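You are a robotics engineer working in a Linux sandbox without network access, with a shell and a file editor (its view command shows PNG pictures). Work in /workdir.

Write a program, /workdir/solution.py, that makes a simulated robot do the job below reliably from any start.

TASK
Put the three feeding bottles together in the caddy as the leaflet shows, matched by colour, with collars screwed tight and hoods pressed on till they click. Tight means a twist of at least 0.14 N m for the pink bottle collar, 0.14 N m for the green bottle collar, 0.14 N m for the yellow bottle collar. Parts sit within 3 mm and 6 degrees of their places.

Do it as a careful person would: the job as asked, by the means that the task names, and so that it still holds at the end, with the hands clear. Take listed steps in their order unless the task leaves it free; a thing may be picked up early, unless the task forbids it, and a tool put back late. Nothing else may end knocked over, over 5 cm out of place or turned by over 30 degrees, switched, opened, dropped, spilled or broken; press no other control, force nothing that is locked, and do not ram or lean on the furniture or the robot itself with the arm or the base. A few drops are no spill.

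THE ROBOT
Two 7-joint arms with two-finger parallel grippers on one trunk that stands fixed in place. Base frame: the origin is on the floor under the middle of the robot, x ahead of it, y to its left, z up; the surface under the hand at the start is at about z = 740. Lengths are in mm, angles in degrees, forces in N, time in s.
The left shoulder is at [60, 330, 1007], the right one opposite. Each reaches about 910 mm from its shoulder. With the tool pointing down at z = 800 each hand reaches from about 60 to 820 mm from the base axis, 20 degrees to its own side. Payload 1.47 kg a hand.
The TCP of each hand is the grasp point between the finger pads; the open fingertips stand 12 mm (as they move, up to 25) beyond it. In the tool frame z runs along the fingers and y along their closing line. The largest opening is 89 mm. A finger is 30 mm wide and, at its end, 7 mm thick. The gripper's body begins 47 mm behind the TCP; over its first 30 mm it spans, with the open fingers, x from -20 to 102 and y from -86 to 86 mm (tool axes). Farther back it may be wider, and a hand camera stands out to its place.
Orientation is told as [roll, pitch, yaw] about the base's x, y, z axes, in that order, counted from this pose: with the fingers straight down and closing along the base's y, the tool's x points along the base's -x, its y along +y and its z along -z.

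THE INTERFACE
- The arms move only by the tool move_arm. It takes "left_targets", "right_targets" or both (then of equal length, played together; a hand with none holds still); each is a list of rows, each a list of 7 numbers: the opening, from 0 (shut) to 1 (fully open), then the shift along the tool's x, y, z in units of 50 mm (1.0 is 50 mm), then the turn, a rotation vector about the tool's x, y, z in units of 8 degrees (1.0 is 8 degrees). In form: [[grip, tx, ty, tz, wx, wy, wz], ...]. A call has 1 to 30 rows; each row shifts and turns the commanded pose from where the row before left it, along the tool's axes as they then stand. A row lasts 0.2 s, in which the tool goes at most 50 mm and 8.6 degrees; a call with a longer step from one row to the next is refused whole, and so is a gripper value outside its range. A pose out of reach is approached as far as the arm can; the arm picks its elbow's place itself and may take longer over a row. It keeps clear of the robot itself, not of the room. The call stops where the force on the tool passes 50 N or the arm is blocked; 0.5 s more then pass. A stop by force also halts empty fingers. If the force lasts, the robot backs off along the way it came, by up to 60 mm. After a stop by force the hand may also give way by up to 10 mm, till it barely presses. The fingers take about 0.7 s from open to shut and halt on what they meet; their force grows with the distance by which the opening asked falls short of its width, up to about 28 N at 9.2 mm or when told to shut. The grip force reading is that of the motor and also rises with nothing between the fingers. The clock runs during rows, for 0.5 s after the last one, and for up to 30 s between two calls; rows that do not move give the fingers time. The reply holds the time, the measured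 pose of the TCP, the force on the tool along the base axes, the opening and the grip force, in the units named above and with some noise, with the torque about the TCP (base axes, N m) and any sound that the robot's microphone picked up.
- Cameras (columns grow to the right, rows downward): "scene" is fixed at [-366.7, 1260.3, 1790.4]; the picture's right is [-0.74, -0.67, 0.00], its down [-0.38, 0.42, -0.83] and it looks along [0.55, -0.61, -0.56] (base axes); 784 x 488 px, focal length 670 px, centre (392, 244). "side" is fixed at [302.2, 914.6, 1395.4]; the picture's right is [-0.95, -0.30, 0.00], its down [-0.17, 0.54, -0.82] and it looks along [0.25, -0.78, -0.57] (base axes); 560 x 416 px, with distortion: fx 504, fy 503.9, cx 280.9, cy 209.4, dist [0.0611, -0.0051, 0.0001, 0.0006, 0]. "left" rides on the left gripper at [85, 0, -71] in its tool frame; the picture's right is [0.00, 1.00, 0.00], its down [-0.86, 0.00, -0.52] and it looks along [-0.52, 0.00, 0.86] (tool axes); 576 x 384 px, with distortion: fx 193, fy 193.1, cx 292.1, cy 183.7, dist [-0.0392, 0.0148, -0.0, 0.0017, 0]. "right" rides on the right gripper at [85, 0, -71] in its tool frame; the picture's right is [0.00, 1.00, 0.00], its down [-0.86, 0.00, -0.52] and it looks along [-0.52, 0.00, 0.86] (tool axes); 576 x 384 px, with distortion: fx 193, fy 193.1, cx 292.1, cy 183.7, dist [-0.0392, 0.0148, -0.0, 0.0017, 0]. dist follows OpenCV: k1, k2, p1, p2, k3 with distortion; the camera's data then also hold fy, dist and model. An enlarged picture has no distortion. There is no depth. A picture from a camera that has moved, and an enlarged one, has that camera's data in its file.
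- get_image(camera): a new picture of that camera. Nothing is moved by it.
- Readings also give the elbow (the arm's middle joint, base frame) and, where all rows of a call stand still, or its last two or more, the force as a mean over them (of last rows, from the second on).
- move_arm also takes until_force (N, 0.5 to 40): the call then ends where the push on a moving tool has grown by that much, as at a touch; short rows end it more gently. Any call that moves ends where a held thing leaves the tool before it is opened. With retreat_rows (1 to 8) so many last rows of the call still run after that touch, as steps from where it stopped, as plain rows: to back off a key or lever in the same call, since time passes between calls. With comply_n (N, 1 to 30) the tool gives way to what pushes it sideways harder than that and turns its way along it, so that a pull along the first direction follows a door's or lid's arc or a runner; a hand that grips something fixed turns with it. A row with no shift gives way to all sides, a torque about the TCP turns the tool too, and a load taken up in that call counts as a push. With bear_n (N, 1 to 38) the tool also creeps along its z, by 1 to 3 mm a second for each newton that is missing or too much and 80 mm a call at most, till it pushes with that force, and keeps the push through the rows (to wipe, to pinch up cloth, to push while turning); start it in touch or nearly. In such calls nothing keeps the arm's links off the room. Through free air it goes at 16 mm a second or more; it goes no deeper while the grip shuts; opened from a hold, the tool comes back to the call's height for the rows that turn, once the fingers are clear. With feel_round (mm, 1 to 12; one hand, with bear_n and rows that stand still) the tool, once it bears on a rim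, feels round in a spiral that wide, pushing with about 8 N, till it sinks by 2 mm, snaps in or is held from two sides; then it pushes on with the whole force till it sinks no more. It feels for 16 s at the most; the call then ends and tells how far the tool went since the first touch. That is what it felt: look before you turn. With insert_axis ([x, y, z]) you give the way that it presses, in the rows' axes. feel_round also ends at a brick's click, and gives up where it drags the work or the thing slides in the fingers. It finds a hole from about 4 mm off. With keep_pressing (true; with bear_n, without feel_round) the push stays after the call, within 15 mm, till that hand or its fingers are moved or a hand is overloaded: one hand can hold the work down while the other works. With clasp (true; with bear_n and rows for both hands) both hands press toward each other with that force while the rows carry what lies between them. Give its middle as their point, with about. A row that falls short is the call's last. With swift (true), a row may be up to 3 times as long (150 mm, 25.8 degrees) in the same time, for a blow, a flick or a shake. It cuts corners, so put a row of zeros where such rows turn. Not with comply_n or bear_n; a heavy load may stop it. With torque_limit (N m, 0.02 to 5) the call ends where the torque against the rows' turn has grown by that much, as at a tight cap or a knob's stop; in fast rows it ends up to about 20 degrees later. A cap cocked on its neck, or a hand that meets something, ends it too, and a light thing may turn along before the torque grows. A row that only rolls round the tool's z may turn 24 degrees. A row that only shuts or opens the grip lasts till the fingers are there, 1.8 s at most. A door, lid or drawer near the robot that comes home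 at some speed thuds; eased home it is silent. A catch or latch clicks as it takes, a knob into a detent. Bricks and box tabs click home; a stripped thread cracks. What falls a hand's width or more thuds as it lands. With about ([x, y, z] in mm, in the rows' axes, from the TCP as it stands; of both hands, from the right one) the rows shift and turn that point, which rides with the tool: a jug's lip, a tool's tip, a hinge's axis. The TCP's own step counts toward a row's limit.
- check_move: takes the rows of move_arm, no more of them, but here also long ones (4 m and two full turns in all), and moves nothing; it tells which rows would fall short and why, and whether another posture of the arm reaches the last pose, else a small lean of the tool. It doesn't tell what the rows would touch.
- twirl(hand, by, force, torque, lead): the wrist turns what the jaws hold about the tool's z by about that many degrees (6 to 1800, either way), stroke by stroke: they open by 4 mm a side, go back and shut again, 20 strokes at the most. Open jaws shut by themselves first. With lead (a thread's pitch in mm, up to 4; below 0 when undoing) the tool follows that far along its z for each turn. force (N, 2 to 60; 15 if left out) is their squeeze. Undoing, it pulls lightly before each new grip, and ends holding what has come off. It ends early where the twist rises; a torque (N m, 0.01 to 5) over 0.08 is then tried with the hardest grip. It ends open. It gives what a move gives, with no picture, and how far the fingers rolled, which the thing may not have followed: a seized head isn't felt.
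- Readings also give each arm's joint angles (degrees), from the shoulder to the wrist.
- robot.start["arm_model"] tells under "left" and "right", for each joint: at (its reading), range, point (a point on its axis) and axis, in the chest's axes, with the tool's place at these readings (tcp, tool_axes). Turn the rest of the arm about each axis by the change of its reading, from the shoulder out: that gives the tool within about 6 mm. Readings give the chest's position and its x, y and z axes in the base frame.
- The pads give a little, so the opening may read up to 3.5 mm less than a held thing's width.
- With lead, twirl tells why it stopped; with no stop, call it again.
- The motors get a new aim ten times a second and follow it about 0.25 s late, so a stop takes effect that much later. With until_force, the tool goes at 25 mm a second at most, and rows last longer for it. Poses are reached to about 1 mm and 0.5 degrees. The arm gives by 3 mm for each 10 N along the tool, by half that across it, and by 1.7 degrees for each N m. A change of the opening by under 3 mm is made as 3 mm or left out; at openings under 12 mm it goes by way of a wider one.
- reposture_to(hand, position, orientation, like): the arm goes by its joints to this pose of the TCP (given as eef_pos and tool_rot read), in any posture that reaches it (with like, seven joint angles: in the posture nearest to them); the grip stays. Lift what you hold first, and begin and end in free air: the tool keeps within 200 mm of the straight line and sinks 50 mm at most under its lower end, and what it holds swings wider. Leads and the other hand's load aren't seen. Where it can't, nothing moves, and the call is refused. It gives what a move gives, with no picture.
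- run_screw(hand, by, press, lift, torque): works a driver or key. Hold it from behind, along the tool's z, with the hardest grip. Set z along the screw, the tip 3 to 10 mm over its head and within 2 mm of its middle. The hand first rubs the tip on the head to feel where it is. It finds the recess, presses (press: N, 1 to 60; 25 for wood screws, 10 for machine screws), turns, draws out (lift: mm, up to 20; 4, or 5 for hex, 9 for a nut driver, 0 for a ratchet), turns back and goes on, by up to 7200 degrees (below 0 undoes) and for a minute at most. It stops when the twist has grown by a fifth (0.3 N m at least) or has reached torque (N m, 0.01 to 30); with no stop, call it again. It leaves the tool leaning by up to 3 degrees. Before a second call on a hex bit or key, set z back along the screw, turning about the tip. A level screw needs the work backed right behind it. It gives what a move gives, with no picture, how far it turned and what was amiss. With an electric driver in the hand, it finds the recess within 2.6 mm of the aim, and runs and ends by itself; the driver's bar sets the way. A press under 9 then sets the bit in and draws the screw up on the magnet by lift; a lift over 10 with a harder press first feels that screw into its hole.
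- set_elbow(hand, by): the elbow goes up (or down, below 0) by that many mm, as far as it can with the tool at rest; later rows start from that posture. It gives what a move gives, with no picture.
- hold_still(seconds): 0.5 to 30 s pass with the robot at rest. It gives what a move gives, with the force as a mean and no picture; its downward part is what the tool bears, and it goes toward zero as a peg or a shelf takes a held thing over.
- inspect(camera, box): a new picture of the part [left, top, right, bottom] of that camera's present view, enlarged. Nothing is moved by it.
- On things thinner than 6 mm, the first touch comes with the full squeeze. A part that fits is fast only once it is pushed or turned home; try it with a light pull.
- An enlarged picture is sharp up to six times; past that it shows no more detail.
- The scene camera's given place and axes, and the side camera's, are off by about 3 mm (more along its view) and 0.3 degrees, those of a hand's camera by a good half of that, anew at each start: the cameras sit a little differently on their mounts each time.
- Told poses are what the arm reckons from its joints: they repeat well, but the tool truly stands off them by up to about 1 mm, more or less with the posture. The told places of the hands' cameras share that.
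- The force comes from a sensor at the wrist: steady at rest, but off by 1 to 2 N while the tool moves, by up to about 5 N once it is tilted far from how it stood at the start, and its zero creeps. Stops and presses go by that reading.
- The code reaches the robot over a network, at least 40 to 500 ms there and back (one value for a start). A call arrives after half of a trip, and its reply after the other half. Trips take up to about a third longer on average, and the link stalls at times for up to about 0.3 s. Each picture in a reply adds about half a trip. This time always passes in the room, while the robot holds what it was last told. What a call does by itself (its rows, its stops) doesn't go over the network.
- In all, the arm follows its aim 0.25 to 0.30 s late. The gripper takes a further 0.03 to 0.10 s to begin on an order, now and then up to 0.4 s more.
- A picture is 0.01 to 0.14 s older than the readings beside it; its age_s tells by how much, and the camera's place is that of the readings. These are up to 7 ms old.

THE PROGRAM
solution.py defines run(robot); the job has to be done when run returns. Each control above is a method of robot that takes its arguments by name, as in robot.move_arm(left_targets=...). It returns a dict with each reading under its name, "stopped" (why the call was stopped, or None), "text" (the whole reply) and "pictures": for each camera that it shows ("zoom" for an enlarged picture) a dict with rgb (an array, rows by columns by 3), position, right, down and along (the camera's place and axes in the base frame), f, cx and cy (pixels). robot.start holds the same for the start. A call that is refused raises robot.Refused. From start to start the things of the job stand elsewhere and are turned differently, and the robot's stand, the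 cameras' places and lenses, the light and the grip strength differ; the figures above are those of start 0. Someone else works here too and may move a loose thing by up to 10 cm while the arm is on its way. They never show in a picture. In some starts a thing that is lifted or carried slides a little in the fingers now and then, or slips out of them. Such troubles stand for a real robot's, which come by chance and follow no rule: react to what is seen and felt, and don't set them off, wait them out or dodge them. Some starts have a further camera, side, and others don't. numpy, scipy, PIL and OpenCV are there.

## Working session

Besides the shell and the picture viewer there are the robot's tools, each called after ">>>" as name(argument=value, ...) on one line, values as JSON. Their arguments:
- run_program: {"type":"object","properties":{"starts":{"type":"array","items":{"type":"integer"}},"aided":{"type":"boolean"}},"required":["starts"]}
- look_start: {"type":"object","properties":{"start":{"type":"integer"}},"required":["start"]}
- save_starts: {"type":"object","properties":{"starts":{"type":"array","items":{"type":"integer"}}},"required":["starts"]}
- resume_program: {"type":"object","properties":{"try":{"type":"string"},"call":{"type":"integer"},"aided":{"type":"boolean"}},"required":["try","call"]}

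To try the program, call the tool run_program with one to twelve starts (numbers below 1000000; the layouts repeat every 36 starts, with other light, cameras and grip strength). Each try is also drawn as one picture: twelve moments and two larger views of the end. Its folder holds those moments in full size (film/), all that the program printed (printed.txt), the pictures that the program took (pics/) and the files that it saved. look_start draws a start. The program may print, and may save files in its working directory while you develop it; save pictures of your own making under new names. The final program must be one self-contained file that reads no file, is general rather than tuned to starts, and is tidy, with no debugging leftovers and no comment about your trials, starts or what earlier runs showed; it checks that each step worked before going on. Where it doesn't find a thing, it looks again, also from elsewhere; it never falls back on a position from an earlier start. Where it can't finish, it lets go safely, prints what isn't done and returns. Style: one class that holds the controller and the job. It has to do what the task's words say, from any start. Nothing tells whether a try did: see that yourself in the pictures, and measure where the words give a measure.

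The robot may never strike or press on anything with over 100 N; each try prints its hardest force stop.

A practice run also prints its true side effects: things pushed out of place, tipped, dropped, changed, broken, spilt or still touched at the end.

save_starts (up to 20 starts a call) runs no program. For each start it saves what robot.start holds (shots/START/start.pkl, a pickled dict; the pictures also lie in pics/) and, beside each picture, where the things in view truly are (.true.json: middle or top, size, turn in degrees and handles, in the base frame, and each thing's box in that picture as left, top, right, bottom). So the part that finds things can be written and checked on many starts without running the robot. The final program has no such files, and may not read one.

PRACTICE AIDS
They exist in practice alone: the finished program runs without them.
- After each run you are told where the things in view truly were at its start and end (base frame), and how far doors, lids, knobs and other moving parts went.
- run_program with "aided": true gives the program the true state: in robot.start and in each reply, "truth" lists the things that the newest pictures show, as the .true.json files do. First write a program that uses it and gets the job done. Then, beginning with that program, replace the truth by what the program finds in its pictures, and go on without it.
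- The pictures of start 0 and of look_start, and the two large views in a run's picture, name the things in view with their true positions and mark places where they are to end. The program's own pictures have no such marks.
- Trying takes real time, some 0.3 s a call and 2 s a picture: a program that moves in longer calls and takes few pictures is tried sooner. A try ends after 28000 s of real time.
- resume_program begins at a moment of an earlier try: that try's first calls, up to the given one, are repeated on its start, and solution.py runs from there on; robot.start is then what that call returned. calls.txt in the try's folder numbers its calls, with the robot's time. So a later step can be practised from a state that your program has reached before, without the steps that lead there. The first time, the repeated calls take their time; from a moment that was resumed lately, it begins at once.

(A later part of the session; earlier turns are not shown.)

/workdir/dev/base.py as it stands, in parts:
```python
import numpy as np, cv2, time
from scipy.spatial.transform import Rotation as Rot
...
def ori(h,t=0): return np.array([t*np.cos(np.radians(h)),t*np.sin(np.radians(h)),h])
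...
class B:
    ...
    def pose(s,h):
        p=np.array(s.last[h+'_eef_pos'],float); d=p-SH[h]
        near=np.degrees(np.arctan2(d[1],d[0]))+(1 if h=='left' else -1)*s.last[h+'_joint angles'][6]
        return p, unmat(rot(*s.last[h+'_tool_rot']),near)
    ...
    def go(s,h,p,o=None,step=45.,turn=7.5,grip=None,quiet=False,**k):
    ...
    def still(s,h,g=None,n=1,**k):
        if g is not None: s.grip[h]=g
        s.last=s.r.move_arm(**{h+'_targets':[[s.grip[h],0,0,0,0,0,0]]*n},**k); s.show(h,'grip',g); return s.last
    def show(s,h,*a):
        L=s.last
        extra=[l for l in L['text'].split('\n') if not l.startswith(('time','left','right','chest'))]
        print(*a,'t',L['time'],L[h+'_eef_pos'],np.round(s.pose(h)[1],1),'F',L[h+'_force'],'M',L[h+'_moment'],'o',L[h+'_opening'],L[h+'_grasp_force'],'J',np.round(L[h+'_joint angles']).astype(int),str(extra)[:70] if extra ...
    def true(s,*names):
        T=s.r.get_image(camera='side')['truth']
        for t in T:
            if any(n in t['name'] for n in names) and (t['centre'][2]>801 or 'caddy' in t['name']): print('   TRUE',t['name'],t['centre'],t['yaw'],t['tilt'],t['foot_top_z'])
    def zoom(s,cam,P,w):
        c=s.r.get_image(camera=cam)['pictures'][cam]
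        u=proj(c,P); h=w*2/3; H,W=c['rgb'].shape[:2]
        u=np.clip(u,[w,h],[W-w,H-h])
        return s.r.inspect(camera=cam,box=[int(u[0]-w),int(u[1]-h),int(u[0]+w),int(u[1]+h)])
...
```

>>> resume_program(try="runs/007_start21", call=87, aided=true)

```text
start 21: the program ran to its end; ended at 155 s after 47 calls; force stops 0; side effects: bot green is still touched; bot collar green is still touched; picture: runs/008_start21/film.png
truly, at the start (base frame, mm): bottle caddy middle [525.0, 3.0, 755.0], turned -91.0 degrees; pink feeding bottle middle [602.0, 477.0, 800.0], turned -91.0 degrees; vent tube middle [587.0, -169.0, 773.0], turned 98.0 degrees; teat middle [609.0, 86.0, 761.0], turned -93.0 degrees; green feeding bottle middle [689.0, 118.0, 800.0], turned 31.0 degrees; vent tube middle [553.0, -388.0, 773.0], turned -58.0 degrees; teat middle [606.0, -304.0, 761.0], turned -17.0 degrees; yellow feeding bottle middle [822.0, 297.0, 800.0], turned -154.0 degrees; vent tube middle [407.0, -345.0, 773.0], turned 145.0 degrees; teat middle [425.0, -133.0, 761.0], turned -150.0 degrees; pink bottle collar middle [452.0, -209.0, 750.0], turned -93.0 degrees; pink bottle hood middle [645.0, 356.0, 765.0], turned 7.0 degrees; green bottle collar middle [481.0, -314.0, 750.0], turned -84.0 degrees; green bottle hood middle [502.0, 240.0, 765.0], turned 167.0 degrees; yellow bottle collar middle [372.0, -21.0, 750.0], turned -50.0 degrees; yellow bottle hood middle [459.0, 422.0, 765.0], turned -95.0 degrees
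truly, at the end (base frame, mm): bottle caddy middle [522.0, 0.0, 755.0], turned -91.0 degrees; pink feeding bottle middle [602.0, 477.0, 800.0], turned -91.0 degrees; vent tube middle [521.0, 0.0, 850.0], turned -171.0 degrees; teat middle [609.0, 86.0, 761.0], turned -93.0 degrees; green feeding bottle middle [522.0, -1.0, 807.0], turned -61.0 degrees; vent tube middle [553.0, -388.0, 773.0], turned -58.0 degrees; teat middle [606.0, -304.0, 761.0], turned -17.0 degrees; yellow feeding bottle middle [822.0, 297.0, 800.0], turned -154.0 degrees; vent tube middle [407.0, -345.0, 773.0], turned 145.0 degrees; teat middle [522.0, 0.0, 891.0], turned -68.0 degrees; pink bottle collar middle [452.0, -209.0, 750.0], turned -93.0 degrees; pink bottle hood middle [645.0, 356.0, 765.0], turned 7.0 degrees; green bottle collar middle [522.0, 0.0, 869.0], turned -117.0 degrees; green bottle hood middle [502.0, 240.0, 765.0], turned 167.0 degrees; yellow bottle collar middle [372.0, -21.0, 750.0], turned -50.0 degrees; yellow bottle hood middle [459.0, 422.0, 765.0], turned -95.0 degrees
   TRUE bottle caddy [522.0, 0.0, 755.0] -91.0 0 [740.0, 770.0]
   TRUE green feeding bottle [525.0, 2.0, 808.0] -68.0 4 [746.0, 870.0]
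   TRUE green bottle collar [528.0, 3.0, 870.0] -114.0 4 [857.0, 882.0]
grip 0.72 t 138.9 [532.4, 2.8, 866.4] [ 1.5 -1.7 -8.7] F [0.2, 0.1, 0.1] M [-0.02, 0.03, 0.0] o 64.4 0.1 J [40 26 -4 99 -1 55 45] 
grip 0 t 140.6 [532.3, 2.4, 866.9] [ 1.5 -1.7 -8.8] F [0.7, -0.8, 0.0] M [-0.11, -0.05, 0.01] o 48.8 27.6 J [39 26 -4 99  0 55 45] 
turn 25 t 142.1 [535.3, 1.4, 867.2] [  1.7  -1.9 -11.3] F [0.0, -0.9, 2.4] M [-0.12, 0.06, 0.0] o 48.8 27.9 J [40 26 -4 98  0 55 47] ['stopped in row 5 (right hand): the torque grew by the amount asked; 
   TRUE bottle caddy [522.0, 0.0, 755.0] -91.0 0 [740.0, 770.0]
   TRUE green feeding bottle [524.0, 2.0, 807.0] -66.0 3 [746.0, 869.0]
   TRUE green bottle collar [526.0, 3.0, 869.0] -116.0 3 [858.0, 881.0]
grip 0.72 t 143.2 [536.0, 2.4, 866.4] [  1.6  -1.8 -11.3] F [0.1, 0.2, 0.2] M [-0.04, 0.01, 0.01] o 64.0 0.0 J [40 27 -4 98  0 55 47] 
grip 0 t 145.5 [535.2, 2.3, 866.6] [ 1.4 -1.7  0.2] F [0.4, 0.4, 0.2] M [-0.05, 0.05, -0.01] o 50.4 27.8 J [38 26 -2 98 -1 55 36] 
turn 30 t 147.1 [540.6, 2.3, 866.3] [ 1.7 -1.2 -3. ] F [1.0, -0.6, 0.7] M [-0.12, 0.01, 0.01] o 49.6 25.9 J [38 27 -3 98 -1 54 39] ['stopped in row 5 (right hand): the torque grew by the amount asked; 
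   TRUE bottle caddy [522.0, 0.0, 755.0] -91.0 0 [740.0, 770.0]
   TRUE green feeding bottle [523.0, 1.0, 808.0] -62.0 3 [746.0, 869.0]
   TRUE green bottle collar [526.0, 3.0, 869.0] -116.0 3 [858.0, 881.0]
grip 0.72 t 148.1 [540.3, 3.0, 866.4] [ 1.3 -0.9 -3.1] F [0.4, -0.1, 0.3] M [0.02, 0.06, 0.01] o 64.4 0.0 J [37 27 -3 98  0 55 38] 
grip 0 t 149.6 [540.7, 3.1, 867.2] [ 1.2 -1.1 -3. ] F [0.8, -1.7, 2.6] M [-0.06, 0.06, 0.01] o 48.4 27.7 J [38 27 -3 97  0 55 38] 
turn 30 t 151.3 [547.3, -0.2, 866.1] [  2.1  -1.6 -10. ] F [-0.2, -2.2, 2.6] M [-0.11, 0.14, 0.0] o 46.0 21.3 J [38 28 -4 97 -1 55 45] ['stopped in row 6 (right hand): the torque grew by the amount asked; 
   TRUE bottle caddy [522.0, 0.0, 755.0] -91.0 0 [740.0, 770.0]
   TRUE green feeding bottle [523.0, 1.0, 807.0] -56.0 1 [746.0, 868.0]
   TRUE green bottle collar [523.0, 3.0, 869.0] -121.0 1 [858.0, 880.0]
grip 0.72 t 152.9 [547.1, -0.5, 866.1] [  2.   -1.6 -10. ] F [0.1, 0.0, 0.2] M [0.02, 0.0, 0.0] o 64.0 0.1 J [38 28 -4 97 -1 55 45] 
grip 0 t 155.4 [547.8, 0.7, 866.6] [ 2.2 -1.   0.1] F [1.0, 0.7, 2.4] M [0.08, -0.05, -0.01] o 44.4 28.0 J [37 28 -2 97 -1 54 36]
```

```bash
cd /workdir; cat $(ls -d runs/* | tail -1)/printed.txt | sed 's/J \[[^]]*\]//' | cut -c1-200 | head -42
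```

```text
turn 5 t 96.4 [526.1, 4.3, 884.4] [   0.3    0.5 -119.9] F [-1.3, -0.2, 6.5] M [-0.11, -0.02, 0.02] o 50.8 28.1  
   TRUE bottle caddy [525.0, 3.0, 755.0] -91.0 0 [740.0, 770.0]
   TRUE green feeding bottle [526.0, 4.0, 807.0] -33.0 0 [746.0, 867.0]
   TRUE green bottle collar [527.0, 4.0, 870.0] 156.0 0 [860.0, 881.0]
grip 0.72 t 97.8 [526.2, 4.3, 884.4] [   0.2    0.5 -119.9] F [0.1, 0.1, 0.4] M [0.0, 0.02, 0.01] o 63.6 0.1  
grip 0 t 101.5 [525.3, 2.8, 881.2] [0.2 0.1 0.2] F [0.0, 0.1, -0.1] M [-0.01, -0.01, 0.0] o 50.4 27.8  
turn 10 t 106.1 [526.3, 5.3, 879.2] [   0.3    0.4 -119.7] F [-1.2, -0.3, 10.0] M [-0.07, 0.04, 0.01] o 50.4 27.9  
   TRUE bottle caddy [525.0, 3.0, 755.0] -91.0 0 [740.0, 770.0]
   TRUE green feeding bottle [526.0, 4.0, 806.0] -34.0 0 [746.0, 867.0]
   TRUE green bottle collar [527.0, 4.0, 869.0] 37.0 0 [859.0, 879.0]
grip 0.72 t 107.9 [526.2, 5.3, 879.3] [   0.3    0.4 -119.7] F [-0.1, 0.2, 0.0] M [-0.03, -0.02, 0.0] o 64.4 0.1  
grip 0 t 111.4 [525.0, 3.4, 872.2] [ 0.2 -0.  -0.3] F [0.3, 0.0, 0.2] M [0.0, 0.06, 0.0] o 50.4 27.9  
turn 15 t 116.0 [526.9, 5.6, 870.1] [   0.8    0.7 -119.8] F [-2.6, -0.5, 15.5] M [-0.09, 0.05, 0.03] o 50.0 27.5  
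   TRUE bottle caddy [525.0, 3.0, 755.0] -91.0 0 [740.0, 770.0]
   TRUE green feeding bottle [526.0, 4.0, 806.0] -36.0 0 [746.0, 867.0]
   TRUE green bottle collar [527.0, 4.0, 868.0] -82.0 0 [858.0, 879.0]
grip 0.72 t 117.5 [526.7, 5.5, 870.3] [   0.8    0.7 -119.8] F [0.1, 0.1, 0.0] M [-0.01, 0.0, 0.01] o 64.0 0.1  
grip 0 t 120.9 [525.5, 3.9, 861.5] [ 0.4  0.2 -0.2] F [0.3, 0.3, 3.4] M [0.02, -0.01, -0.02] o 54.0 27.9  
turn 15 t 123.7 [525.8, 4.0, 861.8] [  0.1   0.2 -34.1] F [-0.3, -1.1, 2.0] M [-0.14, 0.08, -0.03] o 54.0 26.8  ['stopped in row 8 (right hand): the torque grew by the amount asked; 
   TRUE bottle caddy [525.0, 3.0, 755.0] -91.0 0 [740.0, 770.0]
   TRUE green feeding bottle [526.0, 4.0, 807.0] -67.0 0 [746.0, 867.0]
   TRUE green bottle collar [526.0, 4.0, 869.0] -114.0 0 [858.0, 879.0]
grip 0.72 t 124.8 [526.7, 4.6, 862.6] [  0.1   0.2 -34.1] F [0.0, -0.1, 1.5] M [-0.01, 0.02, 0.01] o 63.6 0.1  
grip 0 t 127.5 [527.4, 2.5, 865.9] [ 0.4 -0.4 -0.1] F [-1.4, -4.3, 8.4] M [-0.47, 0.0, 0.03] o 50.0 27.5  
turn 20 t 129.0 [528.3, 1.9, 866.1] [ 0.6 -0.8 -1.8] F [0.3, -1.3, 1.9] M [-0.16, 0.02, -0.03] o 50.0 27.2  ['stopped in row 5 (right hand): the torque grew by the amount asked; 
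   TRUE bottle caddy [522.0, 0.0, 755.0] -91.0 0 [740.0, 770.0]
   TRUE green feeding bottle [525.0, 0.0, 808.0] -70.0 3 [746.0, 869.0]
   TRUE green bottle collar [527.0, 1.0, 870.0] -113.0 3 [858.0, 881.0]
grip 0.72 t 130.1 [528.7, 3.0, 865.4] [ 0.2 -0.5 -1.9] F [0.1, 0.0, 1.0] M [0.0, 0.04, 0.0] o 64.0 0.0  
grip 0 t 131.8 [528.4, 2.6, 866.7] [ 0.4 -0.6 -1.9] F [-1.2, -1.6, 3.1] M [-0.17, 0.13, 0.01] o 50.0 27.6  
turn 20 t 133.3 [531.3, 2.2, 867.1] [ 1.  -1.4 -6.1] F [-1.8, -1.3, 3.0] M [-0.11, 0.12, 0.03] o 49.6 28.0  ['stopped in row 6 (right hand): the torque grew by the amount asked; 
   TRUE bottle caddy [522.0, 0.0, 755.0] -91.0 0 [740.0, 770.0]
   TRUE green feeding bottle [526.0, 1.0, 808.0] -72.0 4 [746.0, 870.0]
   TRUE green bottle collar [530.0, 2.0, 870.0] -115.0 4 [857.0, 882.0]
grip 0.72 t 134.8 [531.0, 2.6, 866.8] [ 1.  -1.3 -6.1] F [0.4, 0.2, 0.5] M [-0.03, 0.08, 0.0] o 63.6 0.2  
grip 0 t 136.3 [531.2, 2.4, 867.4] [ 0.9 -1.5 -6.1] F [-0.6, -0.5, 2.4] M [-0.03, 0.03, 0.01] o 49.6 27.3  
turn 25 t 137.8 [532.2, 2.9, 867.2] [ 1.6 -1.9 -8.7] F [0.0, -0.4, 2.0] M [-0.04, 0.12, -0.01] o 49.2 27.3  ['stopped in row 5 (right hand): the torque grew by the amount asked; 
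   TRUE bottle caddy [522.0, 0.0, 755.0] -91.0 0 [740.0, 770.0]
   TRUE green feeding bottle [525.0, 2.0, 808.0] -68.0 4 [746.0, 870.0]
   TRUE green bottle collar [528.0, 3.0, 870.0] -114.0 4 [857.0, 882.0]
grip 0.72 t 138.9 [532.4, 2.8, 866.4] [ 1.5 -1.7 -8.7] F [0.2, 0.1, 0.1] M [-0.02, 0.03, 0.0] o 64.4 0.1  
grip 0 t 140.6 [532.3, 2.4, 866.9] [ 1.5 -1.7 -8.8] F [0.7, -0.8, 0.0] M [-0.11, -0.05, 0.01] o 48.8 27.6  
```

```bash
cd /workdir; python3 - <<'E'
s=open('dev/base.py').read()
s=s.replace("'J',np.round(L[h+'_joint angles']).astype(int),","")
s=s.replace("""        for t in T:
            if any(n in t['name'] for n in names) and (t['centre'][2]>801 or 'caddy' in t['name']): print('   TRUE',t['name'],t['centre'],t['yaw'],t['tilt'],t['foot_top_z'])""","""        print('   TRUE',*[(t['name'].split()[-1],*[int(x) for x in t['centre']],int(t['yaw']),t['tilt']) for t in T if any(n in t['name'] for n in names) and (t['centre'][2]>801 or 'caddy' in t['name'])])""")
open('dev/base.py','w').write(s)
E
cat dev/base.py > solution.py; cat >> solution.py <<'E'
def run(robot):
    b=B(robot); h='right'; z=885.5
    def sync(): b.cmd[h]=b.pose(h)
    for k in range(9):
        f=(8,8,8,8,8,15,20,25,30)[k]
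        b.last=robot.move_arm(right_targets=[[0,0,0,0,0,0,0]]*3,bear_n=f,keep_pressing=True); b.show(h,'press',f)
        for j in range(3):
            b.last=robot.move_arm(right_targets=[[0,0,0,0,0,0,.75]]*7,bear_n=f,keep_pressing=True); b.show(h,'turn',f)
        b.true('green f','green bottle c','caddy')
        b.last=robot.move_arm(right_targets=[[0,0,0,0,0,0,0]]); b.show(h,'rest')
        b.last=robot.move_arm(right_targets=[[.72,0,0,0,0,0,0]]); b.grip[h]=.72; sync()
        z=max(z-1,880)
        b.go(h,[525.2,3.4,z],ori(0),quiet=True); e=np.array([525.2,3.4,z])-b.pose(h)[0]; print('err',e.round(1)); sync()
        b.go(h,[525.2,3.4,z],ori(0),quiet=True)
        b.still(h,0)
E
```

```text
(no output)
```

>>> resume_program(try="runs/007_start21", call=87, aided=true)

```text
start 21: the program crashed; ended at 105 s after 9 calls; force stops 0; side effects: none; picture: runs/009_start21/film.png
truly, at the start (base frame, mm): bottle caddy middle [525.0, 3.0, 755.0], turned -91.0 degrees; pink feeding bottle middle [602.0, 477.0, 800.0], turned -91.0 degrees; vent tube middle [587.0, -169.0, 773.0], turned 98.0 degrees; teat middle [609.0, 86.0, 761.0], turned -93.0 degrees; green feeding bottle middle [689.0, 118.0, 800.0], turned 31.0 degrees; vent tube middle [553.0, -388.0, 773.0], turned -58.0 degrees; teat middle [606.0, -304.0, 761.0], turned -17.0 degrees; yellow feeding bottle middle [822.0, 297.0, 800.0], turned -154.0 degrees; vent tube middle [407.0, -345.0, 773.0], turned 145.0 degrees; teat middle [425.0, -133.0, 761.0], turned -150.0 degrees; pink bottle collar middle [452.0, -209.0, 750.0], turned -93.0 degrees; pink bottle hood middle [645.0, 356.0, 765.0], turned 7.0 degrees; green bottle collar middle [481.0, -314.0, 750.0], turned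 -84.0 degrees; green bottle hood middle [502.0, 240.0, 765.0], turned 167.0 degrees; yellow bottle collar middle [372.0, -21.0, 750.0], turned -50.0 degrees; yellow bottle hood middle [459.0, 422.0, 765.0], turned -95.0 degrees
truly, at the end (base frame, mm): bottle caddy middle [525.0, 3.0, 755.0], turned -91.0 degrees; pink feeding bottle middle [602.0, 477.0, 800.0], turned -91.0 degrees; teat middle [609.0, 86.0, 761.0], turned -93.0 degrees; green feeding bottle middle [526.0, 4.0, 806.0], turned -32.0 degrees; vent tube middle [553.0, -388.0, 773.0], turned -58.0 degrees; teat middle [606.0, -304.0, 761.0], turned -17.0 degrees; yellow feeding bottle middle [822.0, 297.0, 800.0], turned -154.0 degrees; vent tube middle [407.0, -345.0, 773.0], turned 145.0 degrees; teat middle [526.0, 4.0, 890.0], turned -166.0 degrees; pink bottle collar middle [452.0, -209.0, 750.0], turned -93.0 degrees; pink bottle hood middle [645.0, 356.0, 765.0], turned 7.0 degrees; green bottle collar middle [526.0, 4.0, 870.0], turned 151.0 degrees; green bottle hood middle [502.0, 240.0, 765.0], turned 167.0 degrees; yellow bottle collar middle [372.0, -21.0, 750.0], turned -50.0 degrees; yellow bottle hood middle [459.0, 422.0, 765.0], turned -95.0 degrees; leaflet middle [859.0, 27.0, 873.0], turned -88.0 degrees
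press 8 t 93.0 [526.1, 4.0, 885.4] [0.4 0.3 0. ] F [-1.9, -1.1, 8.8] M [-0.17, 0.08, -0.02] o 50.8 28.1 
turn 8 t 95.1 [526.3, 4.4, 884.9] [  0.3   0.1 -41.7] F [-1.2, -0.3, 8.0] M [-0.12, 0.01, 0.04] o 50.8 28.3 
turn 8 t 97.1 [526.3, 4.5, 884.5] [  0.2   0.3 -83.8] F [-1.2, -0.5, 7.1] M [-0.04, 0.04, 0.03] o 50.8 27.2 
turn 8 t 99.1 [526.2, 4.7, 884.3] [   0.3    0.3 -125.6] F [-1.4, -0.1, 8.0] M [-0.05, 0.01, 0.01] o 50.8 27.6 
   TRUE ('caddy', 525, 3, 755, -91, 0) ('bottle', 526, 4, 806, -32, 0) ('collar', 527, 4, 870, 151, 0)
rest t 100.0 [526.2, 4.7, 884.3] [   0.3    0.3 -125.6] F [-1.2, -0.3, 7.7] M [-0.01, 0.03, 0.01] o 50.8 28.0 
go [525.2   3.4 884.5] t 105.4 [524.3, 2.2, 879.2] [-0.2 -0.1 -0.1] F [-0.1, 0.3, -0.3] M [-0.03, 0.0, 0.0] o 63.6 0.1 
Traceback (most recent call last):
  File "solution.py", line 74, in run
    b.go(h,[525.2,3.4,z],ori(0),quiet=True); e=np.array([525.2,3.4,z])-b.pose(h)[0]; print('err',e.round(1)); sync()
    ~~~~^^^^^^^^^^^^^^^^^^^^^^^^^^^^^^^^^^^
  File "solution.py", line 42, in go
    if short and not k: raise RuntimeError('short')
                        ^^^^^^^^^^^^^^^^^^^^^^^^^^^
RuntimeError: short
```

```bash
cd /workdir; cat $(ls -d runs/* | tail -1)/printed.txt | cut -c1-200 | grep -v '^grip' | head -56
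```

```text
press 8 t 93.0 [526.1, 4.0, 885.4] [0.4 0.3 0. ] F [-1.9, -1.1, 8.8] M [-0.17, 0.08, -0.02] o 50.8 28.1 
turn 8 t 95.1 [526.3, 4.4, 884.9] [  0.3   0.1 -41.7] F [-1.2, -0.3, 8.0] M [-0.12, 0.01, 0.04] o 50.8 28.3 
turn 8 t 97.1 [526.3, 4.5, 884.5] [  0.2   0.3 -83.8] F [-1.2, -0.5, 7.1] M [-0.04, 0.04, 0.03] o 50.8 27.2 
turn 8 t 99.1 [526.2, 4.7, 884.3] [   0.3    0.3 -125.6] F [-1.4, -0.1, 8.0] M [-0.05, 0.01, 0.01] o 50.8 27.6 
   TRUE ('caddy', 525, 3, 755, -91, 0) ('bottle', 526, 4, 806, -32, 0) ('collar', 527, 4, 870, 151, 0)
rest t 100.0 [526.2, 4.7, 884.3] [   0.3    0.3 -125.6] F [-1.2, -0.3, 7.7] M [-0.01, 0.03, 0.01] o 50.8 28.0 
go [525.2   3.4 884.5] t 105.4 [524.3, 2.2, 879.2] [-0.2 -0.1 -0.1] F [-0.1, 0.3, -0.3] M [-0.03, 0.0, 0.0] o 63.6 0.1 
Traceback (most recent call last):
  File "solution.py", line 74, in run
    b.go(h,[525.2,3.4,z],ori(0),quiet=True); e=np.array([525.2,3.4,z])-b.pose(h)[0]; print('err',e.round(1)); sync()
    ~~~~^^^^^^^^^^^^^^^^^^^^^^^^^^^^^^^^^^^
  File "solution.py", line 42, in go
    if short and not k: raise RuntimeError('short')
                        ^^^^^^^^^^^^^^^^^^^^^^^^^^^
RuntimeError: short
```

```bash
cd /workdir; cat dev/base.py > solution.py; cat >> solution.py <<'E'
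def run(robot):
    b=B(robot); h='right'; z=885.5
    def sync(): b.last=robot.hold_still(seconds=.5); b.cmd[h]=b.pose(h)
    for k in range(9):
        f=(8,8,8,8,8,15,20,25,30)[k]
        b.last=robot.move_arm(right_targets=[[0,0,0,0,0,0,0]]*3,bear_n=f,keep_pressing=True)
        if k>4: b.show(h,'press',f)
        for j in range(3):
            b.last=robot.move_arm(right_targets=[[0,0,0,0,0,0,.75]]*7,bear_n=f,keep_pressing=True)
            if k>2 or j==2: b.show(h,'turn',f)
        b.true('green f','green bottle c','caddy')
        b.last=robot.move_arm(right_targets=[[0,0,0,-.3*f/50,0,0,0]]); b.show(h,'rest')
        b.last=robot.move_arm(right_targets=[[.72,0,0,0,0,0,0]]); b.grip[h]=.72; sync(); print('open at',b.cmd[h][0])
        z=max(z-1,880)
        b.go(h,[525.2,3.4,z],ori(0),quiet=True)
        b.still(h,0)
E
```

```text
(no output)
```

>>> resume_program(try="runs/007_start21", call=87, aided=true)

```text
start 21: the program crashed; ended at 171 s after 50 calls; force stops 0; side effects: none; picture: runs/010_start21/film.png
truly, at the start (base frame, mm): bottle caddy middle [525.0, 3.0, 755.0], turned -91.0 degrees; pink feeding bottle middle [602.0, 477.0, 800.0], turned -91.0 degrees; vent tube middle [587.0, -169.0, 773.0], turned 98.0 degrees; teat middle [609.0, 86.0, 761.0], turned -93.0 degrees; green feeding bottle middle [689.0, 118.0, 800.0], turned 31.0 degrees; vent tube middle [553.0, -388.0, 773.0], turned -58.0 degrees; teat middle [606.0, -304.0, 761.0], turned -17.0 degrees; yellow feeding bottle middle [822.0, 297.0, 800.0], turned -154.0 degrees; vent tube middle [407.0, -345.0, 773.0], turned 145.0 degrees; teat middle [425.0, -133.0, 761.0], turned -150.0 degrees; pink bottle collar middle [452.0, -209.0, 750.0],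 turned -93.0 degrees; pink bottle hood middle [645.0, 356.0, 765.0], turned 7.0 degrees; green bottle collar middle [481.0, -314.0, 750.0], turned -84.0 degrees; green bottle hood middle [502.0, 240.0, 765.0], turned 167.0 degrees; yellow bottle collar middle [372.0, -21.0, 750.0], turned -50.0 degrees; yellow bottle hood middle [459.0, 422.0, 765.0], turned -95.0 degrees
truly, at the end (base frame, mm): bottle caddy middle [525.0, 3.0, 755.0], turned -91.0 degrees; pink feeding bottle middle [602.0, 477.0, 800.0], turned -91.0 degrees; teat middle [609.0, 86.0, 761.0], turned -93.0 degrees; green feeding bottle middle [526.0, 3.0, 806.0], turned -42.0 degrees; vent tube middle [553.0, -388.0, 773.0], turned -58.0 degrees; teat middle [606.0, -304.0, 761.0], turned -17.0 degrees; yellow feeding bottle middle [822.0, 297.0, 800.0], turned -154.0 degrees; vent tube middle [407.0, -345.0, 773.0], turned 145.0 degrees; teat middle [526.0, 3.0, 890.0], turned 180.0 degrees; pink bottle collar middle [452.0, -209.0, 750.0], turned -93.0 degrees; pink bottle hood middle [645.0, 356.0, 765.0], turned 7.0 degrees; green bottle collar middle [526.0, 3.0, 866.0], turned 11.0 degrees; green bottle hood middle [502.0, 240.0, 765.0], turned 167.0 degrees; yellow bottle collar middle [372.0, -21.0, 750.0], turned -50.0 degrees; yellow bottle hood middle [459.0, 422.0, 765.0], turned -95.0 degrees; leaflet middle [859.0, 27.0, 873.0], turned -88.0 degrees
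879.8]
grip 0 t 124.6 [525.1, 1.6, 879.8] [-0.2 -0.2 -0.2] F [0.4, 0.0, 0.1] M [0.0, 0.06, 0.0] o 50.8 28.2 
turn 8 t 131.7 [526.0, 3.6, 877.9] [  -0.4    0.  -125.9] F [-1.0, 0.8, 8.5] M [0.21, 0.27, 0.03] o 50.8 27.5 
   TRUE ('caddy', 525, 3, 755, -91, 0) ('bottle', 526, 3, 806, -40, 0) ('collar', 526, 3, 868, -100, 0)
rest t 132.6 [525.4, 3.5, 878.1] [-1.000e-01  1.000e-01 -1.259e+02] F [0.0, 0.9, 4.2] M [0.12, 0.16, -0.01] o 50.8 27.8 
open at [525.5   3.4 878.1]
grip 0 t 140.5 [524.5, 2.6, 880.0] [ 0.2 -0.5 -0.1] F [0.0, 0.1, 0.0] M [-0.01, 0.0, 0.0] o 50.4 27.7 
turn 8 t 143.7 [524.7, 3.5, 879.5] [ -0.   -0.5 -41.9] F [-1.2, 0.5, 7.1] M [-0.18, 0.22, 0.03] o 50.4 28.1 
turn 8 t 145.7 [524.6, 4.0, 879.1] [ -0.1  -0.1 -83.8] F [-1.2, 1.7, 8.4] M [0.04, 0.34, 0.01] o 50.4 27.7 
turn 8 t 147.6 [525.1, 4.7, 878.8] [-1.000e-01  1.000e-01 -1.259e+02] F [0.3, 1.5, 7.5] M [0.17, 0.19, 0.03] o 50.4 28.1 
   TRUE ('caddy', 525, 3, 755, -91, 0) ('bottle', 526, 3, 807, -42, 1) ('collar', 525, 3, 868, 135, 1)
rest t 148.5 [525.2, 4.5, 878.8] [-2.000e-01  1.000e-01 -1.258e+02] F [-0.1, 2.3, 4.9] M [0.24, 0.2, 0.01] o 50.4 28.2 
open at [525.1   4.5 878.9]
grip 0 t 156.5 [524.5, 0.8, 879.0] [ 0.4 -0.8 -0.2] F [0.2, 0.4, 2.3] M [-0.07, 0.08, -0.01] o 49.6 27.4 
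turn 8 t 159.7 [523.8, 2.4, 878.9] [ -0.2  -0.9 -42.3] F [-2.6, 0.1, 7.6] M [-0.17, 0.43, 0.02] o 49.6 27.6 
turn 8 t 161.7 [523.3, 3.1, 878.5] [ -0.5  -0.3 -84.2] F [-3.3, 1.8, 7.6] M [0.11, 0.59, 0.03] o 49.6 27.6 
turn 8 t 163.7 [523.4, 4.8, 877.9] [  -0.4    0.  -125.9] F [-1.9, 3.4, 7.2] M [0.45, 0.49, 0.03] o 49.6 27.3 
   TRUE ('caddy', 525, 3, 755, -91, 0) ('bottle', 525, 3, 807, -43, 2) ('collar', 522, 3, 867, 10, 2)
rest t 164.6 [523.4, 4.1, 878.1] [  -0.4    0.3 -126.2] F [-1.3, 4.0, 3.0] M [0.48, 0.26, 0.03] o 49.6 27.7 
open at [523.4   4.1 878.2]
go [525.2   3.4 880.5] t 171.0 [526.4, -0.6, 877.1] [ 0.8 -1.1 -0.2] F [0.0, -0.3, -0.1] M [0.03, 0.0, -0.01] o 64.4 0.1 
Traceback (most recent call last):
  File "solution.py", line 76, in run
    b.go(h,[525.2,3.4,z],ori(0),quiet=True)
    ~~~~^^^^^^^^^^^^^^^^^^^^^^^^^^^^^^^^^^^
  File "solution.py", line 42, in go
    if short and not k: raise RuntimeError('short')
                        ^^^^^^^^^^^^^^^^^^^^^^^^^^^
RuntimeError: short
```

```bash
cd /workdir; cat $(ls -d runs/* | tail -1)/printed.txt | cut -c1-200 | grep -v '^grip' | head -42
```

```text
turn 8 t 99.1 [526.2, 4.7, 884.3] [   0.3    0.3 -125.6] F [-1.4, -0.1, 8.0] M [-0.05, 0.01, 0.01] o 50.8 27.6 
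   TRUE ('caddy', 525, 3, 755, -91, 0) ('bottle', 526, 4, 806, -32, 0) ('collar', 527, 4, 870, 151, 0)
rest t 100.0 [526.0, 4.6, 884.3] [   0.5    0.4 -125.6] F [-0.9, -0.1, 4.9] M [-0.04, 0.04, 0.0] o 50.8 27.4 
open at [526.    4.6 884.4]
turn 8 t 115.5 [525.7, 4.0, 879.6] [-1.000e-01  5.000e-01 -1.262e+02] F [0.3, 1.9, 7.6] M [0.05, 0.13, 0.03] o 50.8 28.3 
   TRUE ('caddy', 525, 3, 755, -91, 0) ('bottle', 525, 3, 807, -35, 1) ('collar', 525, 2, 870, 25, 1)
rest t 116.4 [525.3, 4.2, 879.7] [  -0.     0.3 -126.2] F [0.6, 2.1, 4.2] M [0.18, 0.12, -0.02] o 50.8 27.2 
open at [525.3   4.2 879.8]
turn 8 t 131.7 [526.0, 3.6, 877.9] [  -0.4    0.  -125.9] F [-1.0, 0.8, 8.5] M [0.21, 0.27, 0.03] o 50.8 27.5 
   TRUE ('caddy', 525, 3, 755, -91, 0) ('bottle', 526, 3, 806, -40, 0) ('collar', 526, 3, 868, -100, 0)
rest t 132.6 [525.4, 3.5, 878.1] [-1.000e-01  1.000e-01 -1.259e+02] F [0.0, 0.9, 4.2] M [0.12, 0.16, -0.01] o 50.8 27.8 
open at [525.5   3.4 878.1]
turn 8 t 143.7 [524.7, 3.5, 879.5] [ -0.   -0.5 -41.9] F [-1.2, 0.5, 7.1] M [-0.18, 0.22, 0.03] o 50.4 28.1 
turn 8 t 145.7 [524.6, 4.0, 879.1] [ -0.1  -0.1 -83.8] F [-1.2, 1.7, 8.4] M [0.04, 0.34, 0.01] o 50.4 27.7 
turn 8 t 147.6 [525.1, 4.7, 878.8] [-1.000e-01  1.000e-01 -1.259e+02] F [0.3, 1.5, 7.5] M [0.17, 0.19, 0.03] o 50.4 28.1 
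   TRUE ('caddy', 525, 3, 755, -91, 0) ('bottle', 526, 3, 807, -42, 1) ('collar', 525, 3, 868, 135, 1)
rest t 148.5 [525.2, 4.5, 878.8] [-2.000e-01  1.000e-01 -1.258e+02] F [-0.1, 2.3, 4.9] M [0.24, 0.2, 0.01] o 50.4 28.2 
open at [525.1   4.5 878.9]
turn 8 t 159.7 [523.8, 2.4, 878.9] [ -0.2  -0.9 -42.3] F [-2.6, 0.1, 7.6] M [-0.17, 0.43, 0.02] o 49.6 27.6 
turn 8 t 161.7 [523.3, 3.1, 878.5] [ -0.5  -0.3 -84.2] F [-3.3, 1.8, 7.6] M [0.11, 0.59, 0.03] o 49.6 27.6 
turn 8 t 163.7 [523.4, 4.8, 877.9] [  -0.4    0.  -125.9] F [-1.9, 3.4, 7.2] M [0.45, 0.49, 0.03] o 49.6 27.3 
   TRUE ('caddy', 525, 3, 755, -91, 0) ('bottle', 525, 3, 807, -43, 2) ('collar', 522, 3, 867, 10, 2)
rest t 164.6 [523.4, 4.1, 878.1] [  -0.4    0.3 -126.2] F [-1.3, 4.0, 3.0] M [0.48, 0.26, 0.03] o 49.6 27.7 
open at [523.4   4.1 878.2]
go [525.2   3.4 880.5] t 171.0 [526.4, -0.6, 877.1] [ 0.8 -1.1 -0.2] F [0.0, -0.3, -0.1] M [0.03, 0.0, -0.01] o 64.4 0.1 
Traceback (most recent call last):
  File "solution.py", line 76, in run
    b.go(h,[525.2,3.4,z],ori(0),quiet=True)
    ~~~~^^^^^^^^^^^^^^^^^^^^^^^^^^^^^^^^^^^
  File "solution.py", line 42, in go
    if short and not k: raise RuntimeError('short')
                        ^^^^^^^^^^^^^^^^^^^^^^^^^^^
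RuntimeError: short
```

```bash
cd /workdir; sed -i 's/^import numpy as np, cv2, time/import numpy as np, cv2, time\nnp.set_printoptions(suppress=True)/' dev/base.py; cat dev/base.py > solution.py; cat >> solution.py <<'E'
def run(robot):
    b=B(robot); h='right'; z=885.5
    for k in range(10):
        f=(8,8,8,8,8,12,16,20,25,30)[k]
        b.last=robot.move_arm(right_targets=[[0,0,0,0,0,0,0]]*3,bear_n=f,keep_pressing=True)
        if k>4: b.show(h,'press',f)
        if k<5:
            b.last=robot.move_arm(right_targets=[[0,0,0,0,0,0,1.5]]*10,bear_n=f,keep_pressing=True); b.show(h,'turn',f); a=120
        else:
          for j in range(3):
            b.last=robot.move_arm(right_targets=[[0,0,0,0,0,0,.5]]*7,bear_n=f,keep_pressing=True); b.show(h,'turn',f); a=84
        b.true('green f','green bottle c','caddy')
        b.last=robot.move_arm(right_targets=[[0,0,0,-.7*f/50,0,0,0]]); b.show(h,'rest')
        b.last=robot.move_arm(right_targets=[[.72,0,0,0,0,0,0]]+[[.72,0,0,0,0,0,-a/6/8]]*6)
        zz=b.pose(h)[0][2]; z=max(z-a/120,879.5)
        b.last=robot.move_arm(right_targets=[[.72,0,0,(zz-z)/50,0,0,0],[0,0,0,0,0,0,0]]); print('back at',zz,b.pose(h)[0])
E
```

```text
(no output)
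```

>>> resume_program(try="runs/007_start21", call=87, aided=true)

```text
start 21: the program ran to its end; ended at 198 s after 71 calls; force stops 0; side effects: bot collar green is still touched; picture: runs/011_start21/film.png
truly, at the start (base frame, mm): bottle caddy middle [525.0, 3.0, 755.0], turned -91.0 degrees; pink feeding bottle middle [602.0, 477.0, 800.0], turned -91.0 degrees; vent tube middle [587.0, -169.0, 773.0], turned 98.0 degrees; teat middle [609.0, 86.0, 761.0], turned -93.0 degrees; green feeding bottle middle [689.0, 118.0, 800.0], turned 31.0 degrees; vent tube middle [553.0, -388.0, 773.0], turned -58.0 degrees; teat middle [606.0, -304.0, 761.0], turned -17.0 degrees; yellow feeding bottle middle [822.0, 297.0, 800.0], turned -154.0 degrees; vent tube middle [407.0, -345.0, 773.0], turned 145.0 degrees; teat middle [425.0, -133.0, 761.0], turned -150.0 degrees; pink bottle collar middle [452.0, -209.0, 750.0], turned -93.0 degrees; pink bottle hood middle [645.0, 356.0, 765.0], turned 7.0 degrees; green bottle collar middle [481.0, -314.0, 750.0], turned -84.0 degrees; green bottle hood middle [502.0, 240.0, 765.0], turned 167.0 degrees; yellow bottle collar middle [372.0, -21.0, 750.0], turned -50.0 degrees; yellow bottle hood middle [459.0, 422.0, 765.0], turned -95.0 degrees
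truly, at the end (base frame, mm): bottle caddy middle [524.0, 7.0, 755.0], turned -91.0 degrees; pink feeding bottle middle [602.0, 477.0, 800.0], turned -91.0 degrees; teat middle [609.0, 86.0, 761.0], turned -93.0 degrees; green feeding bottle middle [524.0, 5.0, 807.0], turned 109.0 degrees; vent tube middle [553.0, -388.0, 773.0], turned -58.0 degrees; teat middle [606.0, -304.0, 761.0], turned -17.0 degrees; yellow feeding bottle middle [822.0, 297.0, 800.0], turned -154.0 degrees; vent tube middle [407.0, -345.0, 773.0], turned 145.0 degrees; teat middle [524.0, 1.0, 891.0], turned -35.0 degrees; pink bottle collar middle [452.0, -209.0, 750.0], turned -93.0 degrees; pink bottle hood middle [645.0, 356.0, 765.0], turned 7.0 degrees; green bottle collar middle [524.0, 3.0, 866.0], turned 53.0 degrees; green bottle hood middle [502.0, 240.0, 765.0], turned 167.0 degrees; yellow bottle collar middle [372.0, -21.0, 750.0], turned -50.0 degrees; yellow bottle hood middle [459.0, 422.0, 765.0], turned -95.0 degrees; leaflet middle [859.0, 27.0, 873.0], turned -88.0 degrees
1] [  0.2   0.2 -55.6] F [-3.4, -2.4, 15.6] M [-0.34, 0.24, 0.12] o 49.6 27.3 
turn 16 t 155.1 [526.1, 4.9, 879.1] [  0.1   0.3 -83.4] F [-5.6, -2.0, 17.0] M [-0.25, 0.48, 0.24] o 49.2 28.4 
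   TRUE ('caddy', 525, 3, 755, -91, 0) ('bottle', 526, 5, 806, -73, 0) ('collar', 526, 5, 865, -130, 0)
rest t 156.0 [525.9, 3.5, 879.4] [  0.1   0.5 -83.6] F [0.0, 0.6, 0.1] M [0.05, 0.03, 0.01] o 49.2 27.8 
back at 879.4 [525.8   3.5 879.4]
press 20 t 161.3 [527.7, 5.7, 878.9] [0.6 0.4 0.2] F [-4.0, -2.9, 18.1] M [-0.1, 0.13, 0.04] o 50.0 27.5 
turn 20 t 163.3 [527.2, 4.9, 877.9] [  0.8   0.5 -27. ] F [-4.5, -2.8, 19.5] M [-0.14, 0.22, 0.27] o 50.0 28.1 
turn 20 t 165.2 [527.1, 3.7, 872.8] [  0.2   0.4 -55.3] F [-3.2, -4.0, 16.6] M [-0.07, 0.17, 0.28] o 50.8 27.8 
turn 20 t 167.2 [526.8, 3.2, 866.6] [  0.2   0.3 -83.2] F [-5.7, -5.2, 18.6] M [-0.17, 0.3, 0.36] o 49.2 25.4 
   TRUE ('caddy', 525, 3, 755, -91, 0) ('bottle', 526, 5, 807, -133, 1) ('collar', 527, 6, 865, 171, 1)
rest t 168.9 [525.7, 3.1, 868.3] [  0.4   0.1 -84. ] F [1.3, -1.2, -0.1] M [-0.12, -0.11, 0.0] o 49.2 24.6 
back at 867.5 [525.5   3.1 880.9]
press 25 t 174.7 [527.4, 5.0, 878.9] [0.8 0.5 0.1] F [-2.9, -2.4, 19.6] M [-0.07, 0.11, 0.08] o 50.0 27.5 
turn 25 t 176.7 [528.1, 4.0, 867.3] [  0.5   0.4 -27.4] F [-2.0, -3.4, 18.5] M [-0.08, 0.12, 0.16] o 50.8 28.0 
turn 25 t 178.7 [528.5, 1.5, 865.1] [  0.2  -0.2 -55.3] F [-3.9, -8.3, 25.0] M [-0.34, 0.46, 0.37] o 50.0 27.3 
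turn 25 t 180.7 [527.1, -0.8, 865.3] [ -0.4   0.1 -83.1] F [-6.6, -10.9, 26.1] M [-0.37, 0.69, 0.43] o 49.2 25.4 
   TRUE ('caddy', 525, 4, 755, -91, 0) ('bottle', 526, 5, 807, 168, 1) ('collar', 526, 6, 865, 112, 1)
rest t 181.6 [525.4, 0.9, 866.9] [  0.   -0.1 -84. ] F [0.9, -2.4, -0.3] M [-0.22, -0.02, 0.01] o 49.2 25.0 
back at 868.5 [525.2   3.  880.8]
press 30 t 187.0 [527.5, 6.4, 877.9] [1.  0.8 0.8] F [-2.3, -0.7, 21.0] M [-0.02, 0.14, 0.16] o 50.0 27.6 
turn 30 t 188.9 [529.6, 4.9, 864.8] [  0.8  -0.1 -27.1] F [-3.1, -5.0, 28.8] M [-0.54, 0.37, 0.37] o 50.4 27.9 
turn 30 t 190.9 [529.8, 0.2, 864.9] [  0.4   0.  -55.3] F [-4.8, -11.4, 31.0] M [-0.36, 0.65, 0.4] o 49.2 25.9 
turn 30 t 192.9 [526.8, -0.9, 865.0] [ -0.8  -0.2 -82.8] F [-10.2, -14.0, 31.0] M [-0.42, 1.0, 0.59] o 49.2 25.2 
   TRUE ('caddy', 525, 6, 755, -91, 0) ('bottle', 525, 8, 807, 110, 1) ('collar', 526, 9, 866, 54, 1)
rest t 193.8 [524.9, 0.8, 866.7] [  0.1  -0.6 -84.1] F [0.6, -2.7, -0.3] M [-0.22, 0.05, 0.0] o 49.2 24.9 
back at 867.9 [525.3   3.6 880.8]
```

```bash
cd /workdir; cat $(ls -d runs/* | tail -1)/printed.txt | cut -c1-200 | head -38
```

```text
turn 8 t 95.5 [526.3, 4.6, 884.2] [   0.4    0.5 -119.7] F [-2.3, -1.1, 9.3] M [-0.06, 0.12, 0.03] o 50.8 28.3 
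   TRUE ('caddy', 525, 3, 755, -91, 0) ('bottle', 526, 4, 806, -31, 0) ('collar', 527, 4, 870, 157, 0)
rest t 96.5 [525.2, 2.8, 884.4] [   0.3    0.3 -119.7] F [-0.4, 1.1, -0.2] M [0.08, -0.04, -0.01] o 50.8 27.8 
back at 884.3 [525.    2.8 884.4]
turn 8 t 104.7 [525.7, 4.5, 883.4] [   0.4    0.5 -119.7] F [-0.8, -0.3, 6.3] M [-0.05, 0.03, 0.04] o 50.4 27.6 
   TRUE ('caddy', 525, 3, 755, -91, 0) ('bottle', 526, 4, 806, -35, 0) ('collar', 526, 4, 869, 37, 0)
rest t 105.5 [525.9, 3.4, 883.8] [   0.     0.2 -119.7] F [0.0, 0.6, 0.0] M [0.04, -0.01, 0.01] o 50.4 28.2 
back at 884.0 [525.3   3.3 882.8]
turn 8 t 113.3 [526.2, 4.4, 881.9] [   0.3    0.5 -119.7] F [-1.7, -0.8, 7.0] M [0.0, -0.04, 0.02] o 50.4 27.9 
   TRUE ('caddy', 525, 3, 755, -91, 0) ('bottle', 526, 4, 807, -39, 0) ('collar', 527, 4, 868, -83, 0)
rest t 114.2 [525.3, 4.1, 882.0] [   0.4    0.5 -119.8] F [0.5, 0.5, 0.4] M [0.01, -0.03, 0.02] o 50.4 28.4 
back at 882.2 [525.4   3.3 882. ]
turn 8 t 122.0 [525.5, 4.1, 880.5] [   0.2    0.6 -119.8] F [-1.6, -1.0, 7.8] M [-0.08, 0.15, 0.02] o 50.4 28.2 
   TRUE ('caddy', 525, 3, 755, -91, 0) ('bottle', 526, 4, 806, -41, 0) ('collar', 526, 4, 867, 157, 0)
rest t 122.9 [524.5, 3.3, 881.3] [   0.1    0.4 -119.8] F [0.1, -0.3, 0.1] M [0.05, 0.0, 0.01] o 50.4 27.8 
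back at 881.6 [525.4   3.4 881.1]
turn 8 t 130.8 [525.6, 4.0, 879.9] [   0.1    0.4 -119.4] F [-2.0, -0.4, 7.3] M [-0.04, 0.19, 0.03] o 50.4 28.5 
   TRUE ('caddy', 525, 3, 755, -91, 0) ('bottle', 526, 4, 806, -44, 0) ('collar', 526, 4, 866, 38, 0)
rest t 131.6 [525.4, 3.2, 880.0] [   0.2    0.5 -120. ] F [0.4, 1.0, 0.4] M [0.02, 0.02, 0.01] o 50.4 27.6 
back at 879.9 [525.2   2.8 880.8]
press 12 t 136.7 [527.2, 4.1, 881.0] [0.6 0.  0.3] F [-2.2, -2.0, 12.3] M [-0.32, 0.05, -0.04] o 50.4 28.0 
turn 12 t 138.7 [526.8, 4.7, 880.2] [  0.3   0.1 -27.7] F [-2.3, -2.0, 11.4] M [-0.22, 0.13, 0.03] o 50.4 27.8 
turn 12 t 140.7 [526.6, 4.5, 879.8] [  0.1   0.4 -55.9] F [-3.1, -2.2, 11.5] M [-0.23, 0.2, 0.03] o 50.4 27.1 
turn 12 t 142.7 [526.3, 4.6, 879.8] [  0.4   0.4 -83.8] F [-2.2, -1.8, 11.7] M [-0.11, 0.2, 0.02] o 50.4 27.7 
   TRUE ('caddy', 525, 3, 755, -91, 0) ('bottle', 526, 4, 806, -48, 0) ('collar', 526, 4, 866, -46, 0)
rest t 143.7 [525.4, 3.2, 879.6] [  0.3   0.4 -83.8] F [0.7, 0.7, 0.4] M [0.1, 0.06, 0.02] o 50.4 27.7 
back at 879.7 [525.5   2.9 879.7]
press 16 t 149.2 [527.0, 4.3, 879.7] [0.1 0.  0.1] F [-3.7, -3.6, 16.6] M [-0.29, 0.23, -0.01] o 49.6 27.9 
turn 16 t 151.2 [526.9, 4.0, 879.4] [  0.6   0.1 -27.9] F [-3.3, -3.2, 15.8] M [-0.43, 0.16, 0.04] o 49.6 27.6 
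turn 16 t 153.1 [526.8, 4.0, 879.1] [  0.2   0.2 -55.6] F [-3.4, -2.4, 15.6] M [-0.34, 0.24, 0.12] o 49.6 27.3 
turn 16 t 155.1 [526.1, 4.9, 879.1] [  0.1   0.3 -83.4] F [-5.6, -2.0, 17.0] M [-0.25, 0.48, 0.24] o 49.2 28.4 
   TRUE ('caddy', 525, 3, 755, -91, 0) ('bottle', 526, 5, 806, -73, 0) ('collar', 526, 5, 865, -130, 0)
rest t 156.0 [525.9, 3.5, 879.4] [  0.1   0.5 -83.6] F [0.0, 0.6, 0.1] M [0.05, 0.03, 0.01] o 49.2 27.8 
back at 879.4 [525.8   3.5 879.4]
press 20 t 161.3 [527.7, 5.7, 878.9] [0.6 0.4 0.2] F [-4.0, -2.9, 18.1] M [-0.1, 0.13, 0.04] o 50.0 27.5 
turn 20 t 163.3 [527.2, 4.9, 877.9] [  0.8   0.5 -27. ] F [-4.5, -2.8, 19.5] M [-0.14, 0.22, 0.27] o 50.0 28.1 
turn 20 t 165.2 [527.1, 3.7, 872.8] [  0.2   0.4 -55.3] F [-3.2, -4.0, 16.6] M [-0.07, 0.17, 0.28] o 50.8 27.8 
turn 20 t 167.2 [526.8, 3.2, 866.6] [  0.2   0.3 -83.2] F [-5.7, -5.2, 18.6] M [-0.17, 0.3, 0.36] o 49.2 25.4 
```

```bash
cd /workdir; grep -n "15[4-9]\.\|16[01]\." runs/011_start21/calls.txt; cat dev/base.py > solution.py; cat >> solution.py <<'E'
def run(robot):
    b=B(robot); h='right'; H=(525.5,3.3)
    b.still(h,.72)
    b.go(h,[*H,867+22.5],ori(0)); b.still(h,0); b.zoom(h,[*H,870],100)
    for f in (15,25,32):
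        b.last=robot.move_arm(right_targets=[[0,0,0,0,0,0,0]]*3,bear_n=f,keep_pressing=True); b.show(h,'press',f)
        b.last=robot.move_arm(right_targets=[[0,0,0,0,0,0,.5]]*7,bear_n=f,keep_pressing=True); b.show(h,'turn',f)
        b.true('green f','green bottle c','caddy')
    b.last=robot.move_arm(right_targets=[[0,0,0,-.7*f/50,0,0,0]]); b.show(h,'rest')
    b.last=robot.move_arm(right_targets=[[.72,0,0,0,0,0,0]]+[[.72,0,0,-.5,0,0,0]]*4); b.grip[h]=.72; b.cmd[h]=b.pose(h)
    b.go(h,[450,-300,1000],ori(0),quiet=True)
    h='left'; xy=(502,240)
    b.go(h,[*xy,1000],ori(0),grip=.9,quiet=True); b.go(h,[*xy,740+12+22],quiet=True)
    for g in (56,52,49,46,0): b.still(h,g/89)
    b.zoom(h,[*xy,765],120)
    b.go(h,[*xy,1000],quiet=True); b.go(h,[*H,1000],ori(-30),quiet=True); b.go(h,[*H,925]); b.zoom(h,[*H,900],120)
    b.go(h,[*H,880],step=2,until_force=4); b.true('green'); b.zoom('side',[*H,880],50)
    b.still(h,.75); b.true('green')
    b.go(h,[*H,960],quiet=True); b.still(h,0)
    b.go(h,[*H,925],step=2,until_force=4)
    for k in range(12):
        b.go(h,b.cmd[h][0]-[0,0,3])  if False else None
        b.last=robot.move_arm(left_targets=[[0,0,0,3/50,0,0,0]]); b.show(h,'push')
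        if 'click' in b.last['text']: break
    b.last=robot.move_arm(left_targets=[[0,0,0,-.5,0,0,0]]*4); b.cmd[h]=b.pose(h); b.true('green'); b.zoom('side',[*H,880],50)
    b.go(h,[450,350,1000],ori(0),quiet=True)
    h='right'; xy=(606,-304)
    for z,gs in ((740+30+24,(16,12,9,6,0)),(740+5+23,(34,31,28,25)),(740+.7+22.7,(42,39,36,33))):
        b.go(h,[*xy,850],ori(0),grip=.6,quiet=True); b.go(h,[*xy,z],step=15)
        for g in gs: b.still(h,g/89)
        b.zoom(h,[*xy,765],80)
        b.go(h,[*xy,900]); b.zoom(h,[*xy,870],80); print([(t['centre'],t['tilt']) for t in robot.get_image(camera='side')['truth'] if t['name']=='teat' and t['centre'][1]<-200])
        b.go(h,[*xy,z+2],step=15,quiet=True); b.still(h,.6)
E
```

```text
130:130 155.1 s move_arm
131:131 155.2 s get_image
132:132 156.0 s move_arm
133:133 158.2 s move_arm
134:134 160.1 s move_arm
135:135 161.3 s move_arm
```

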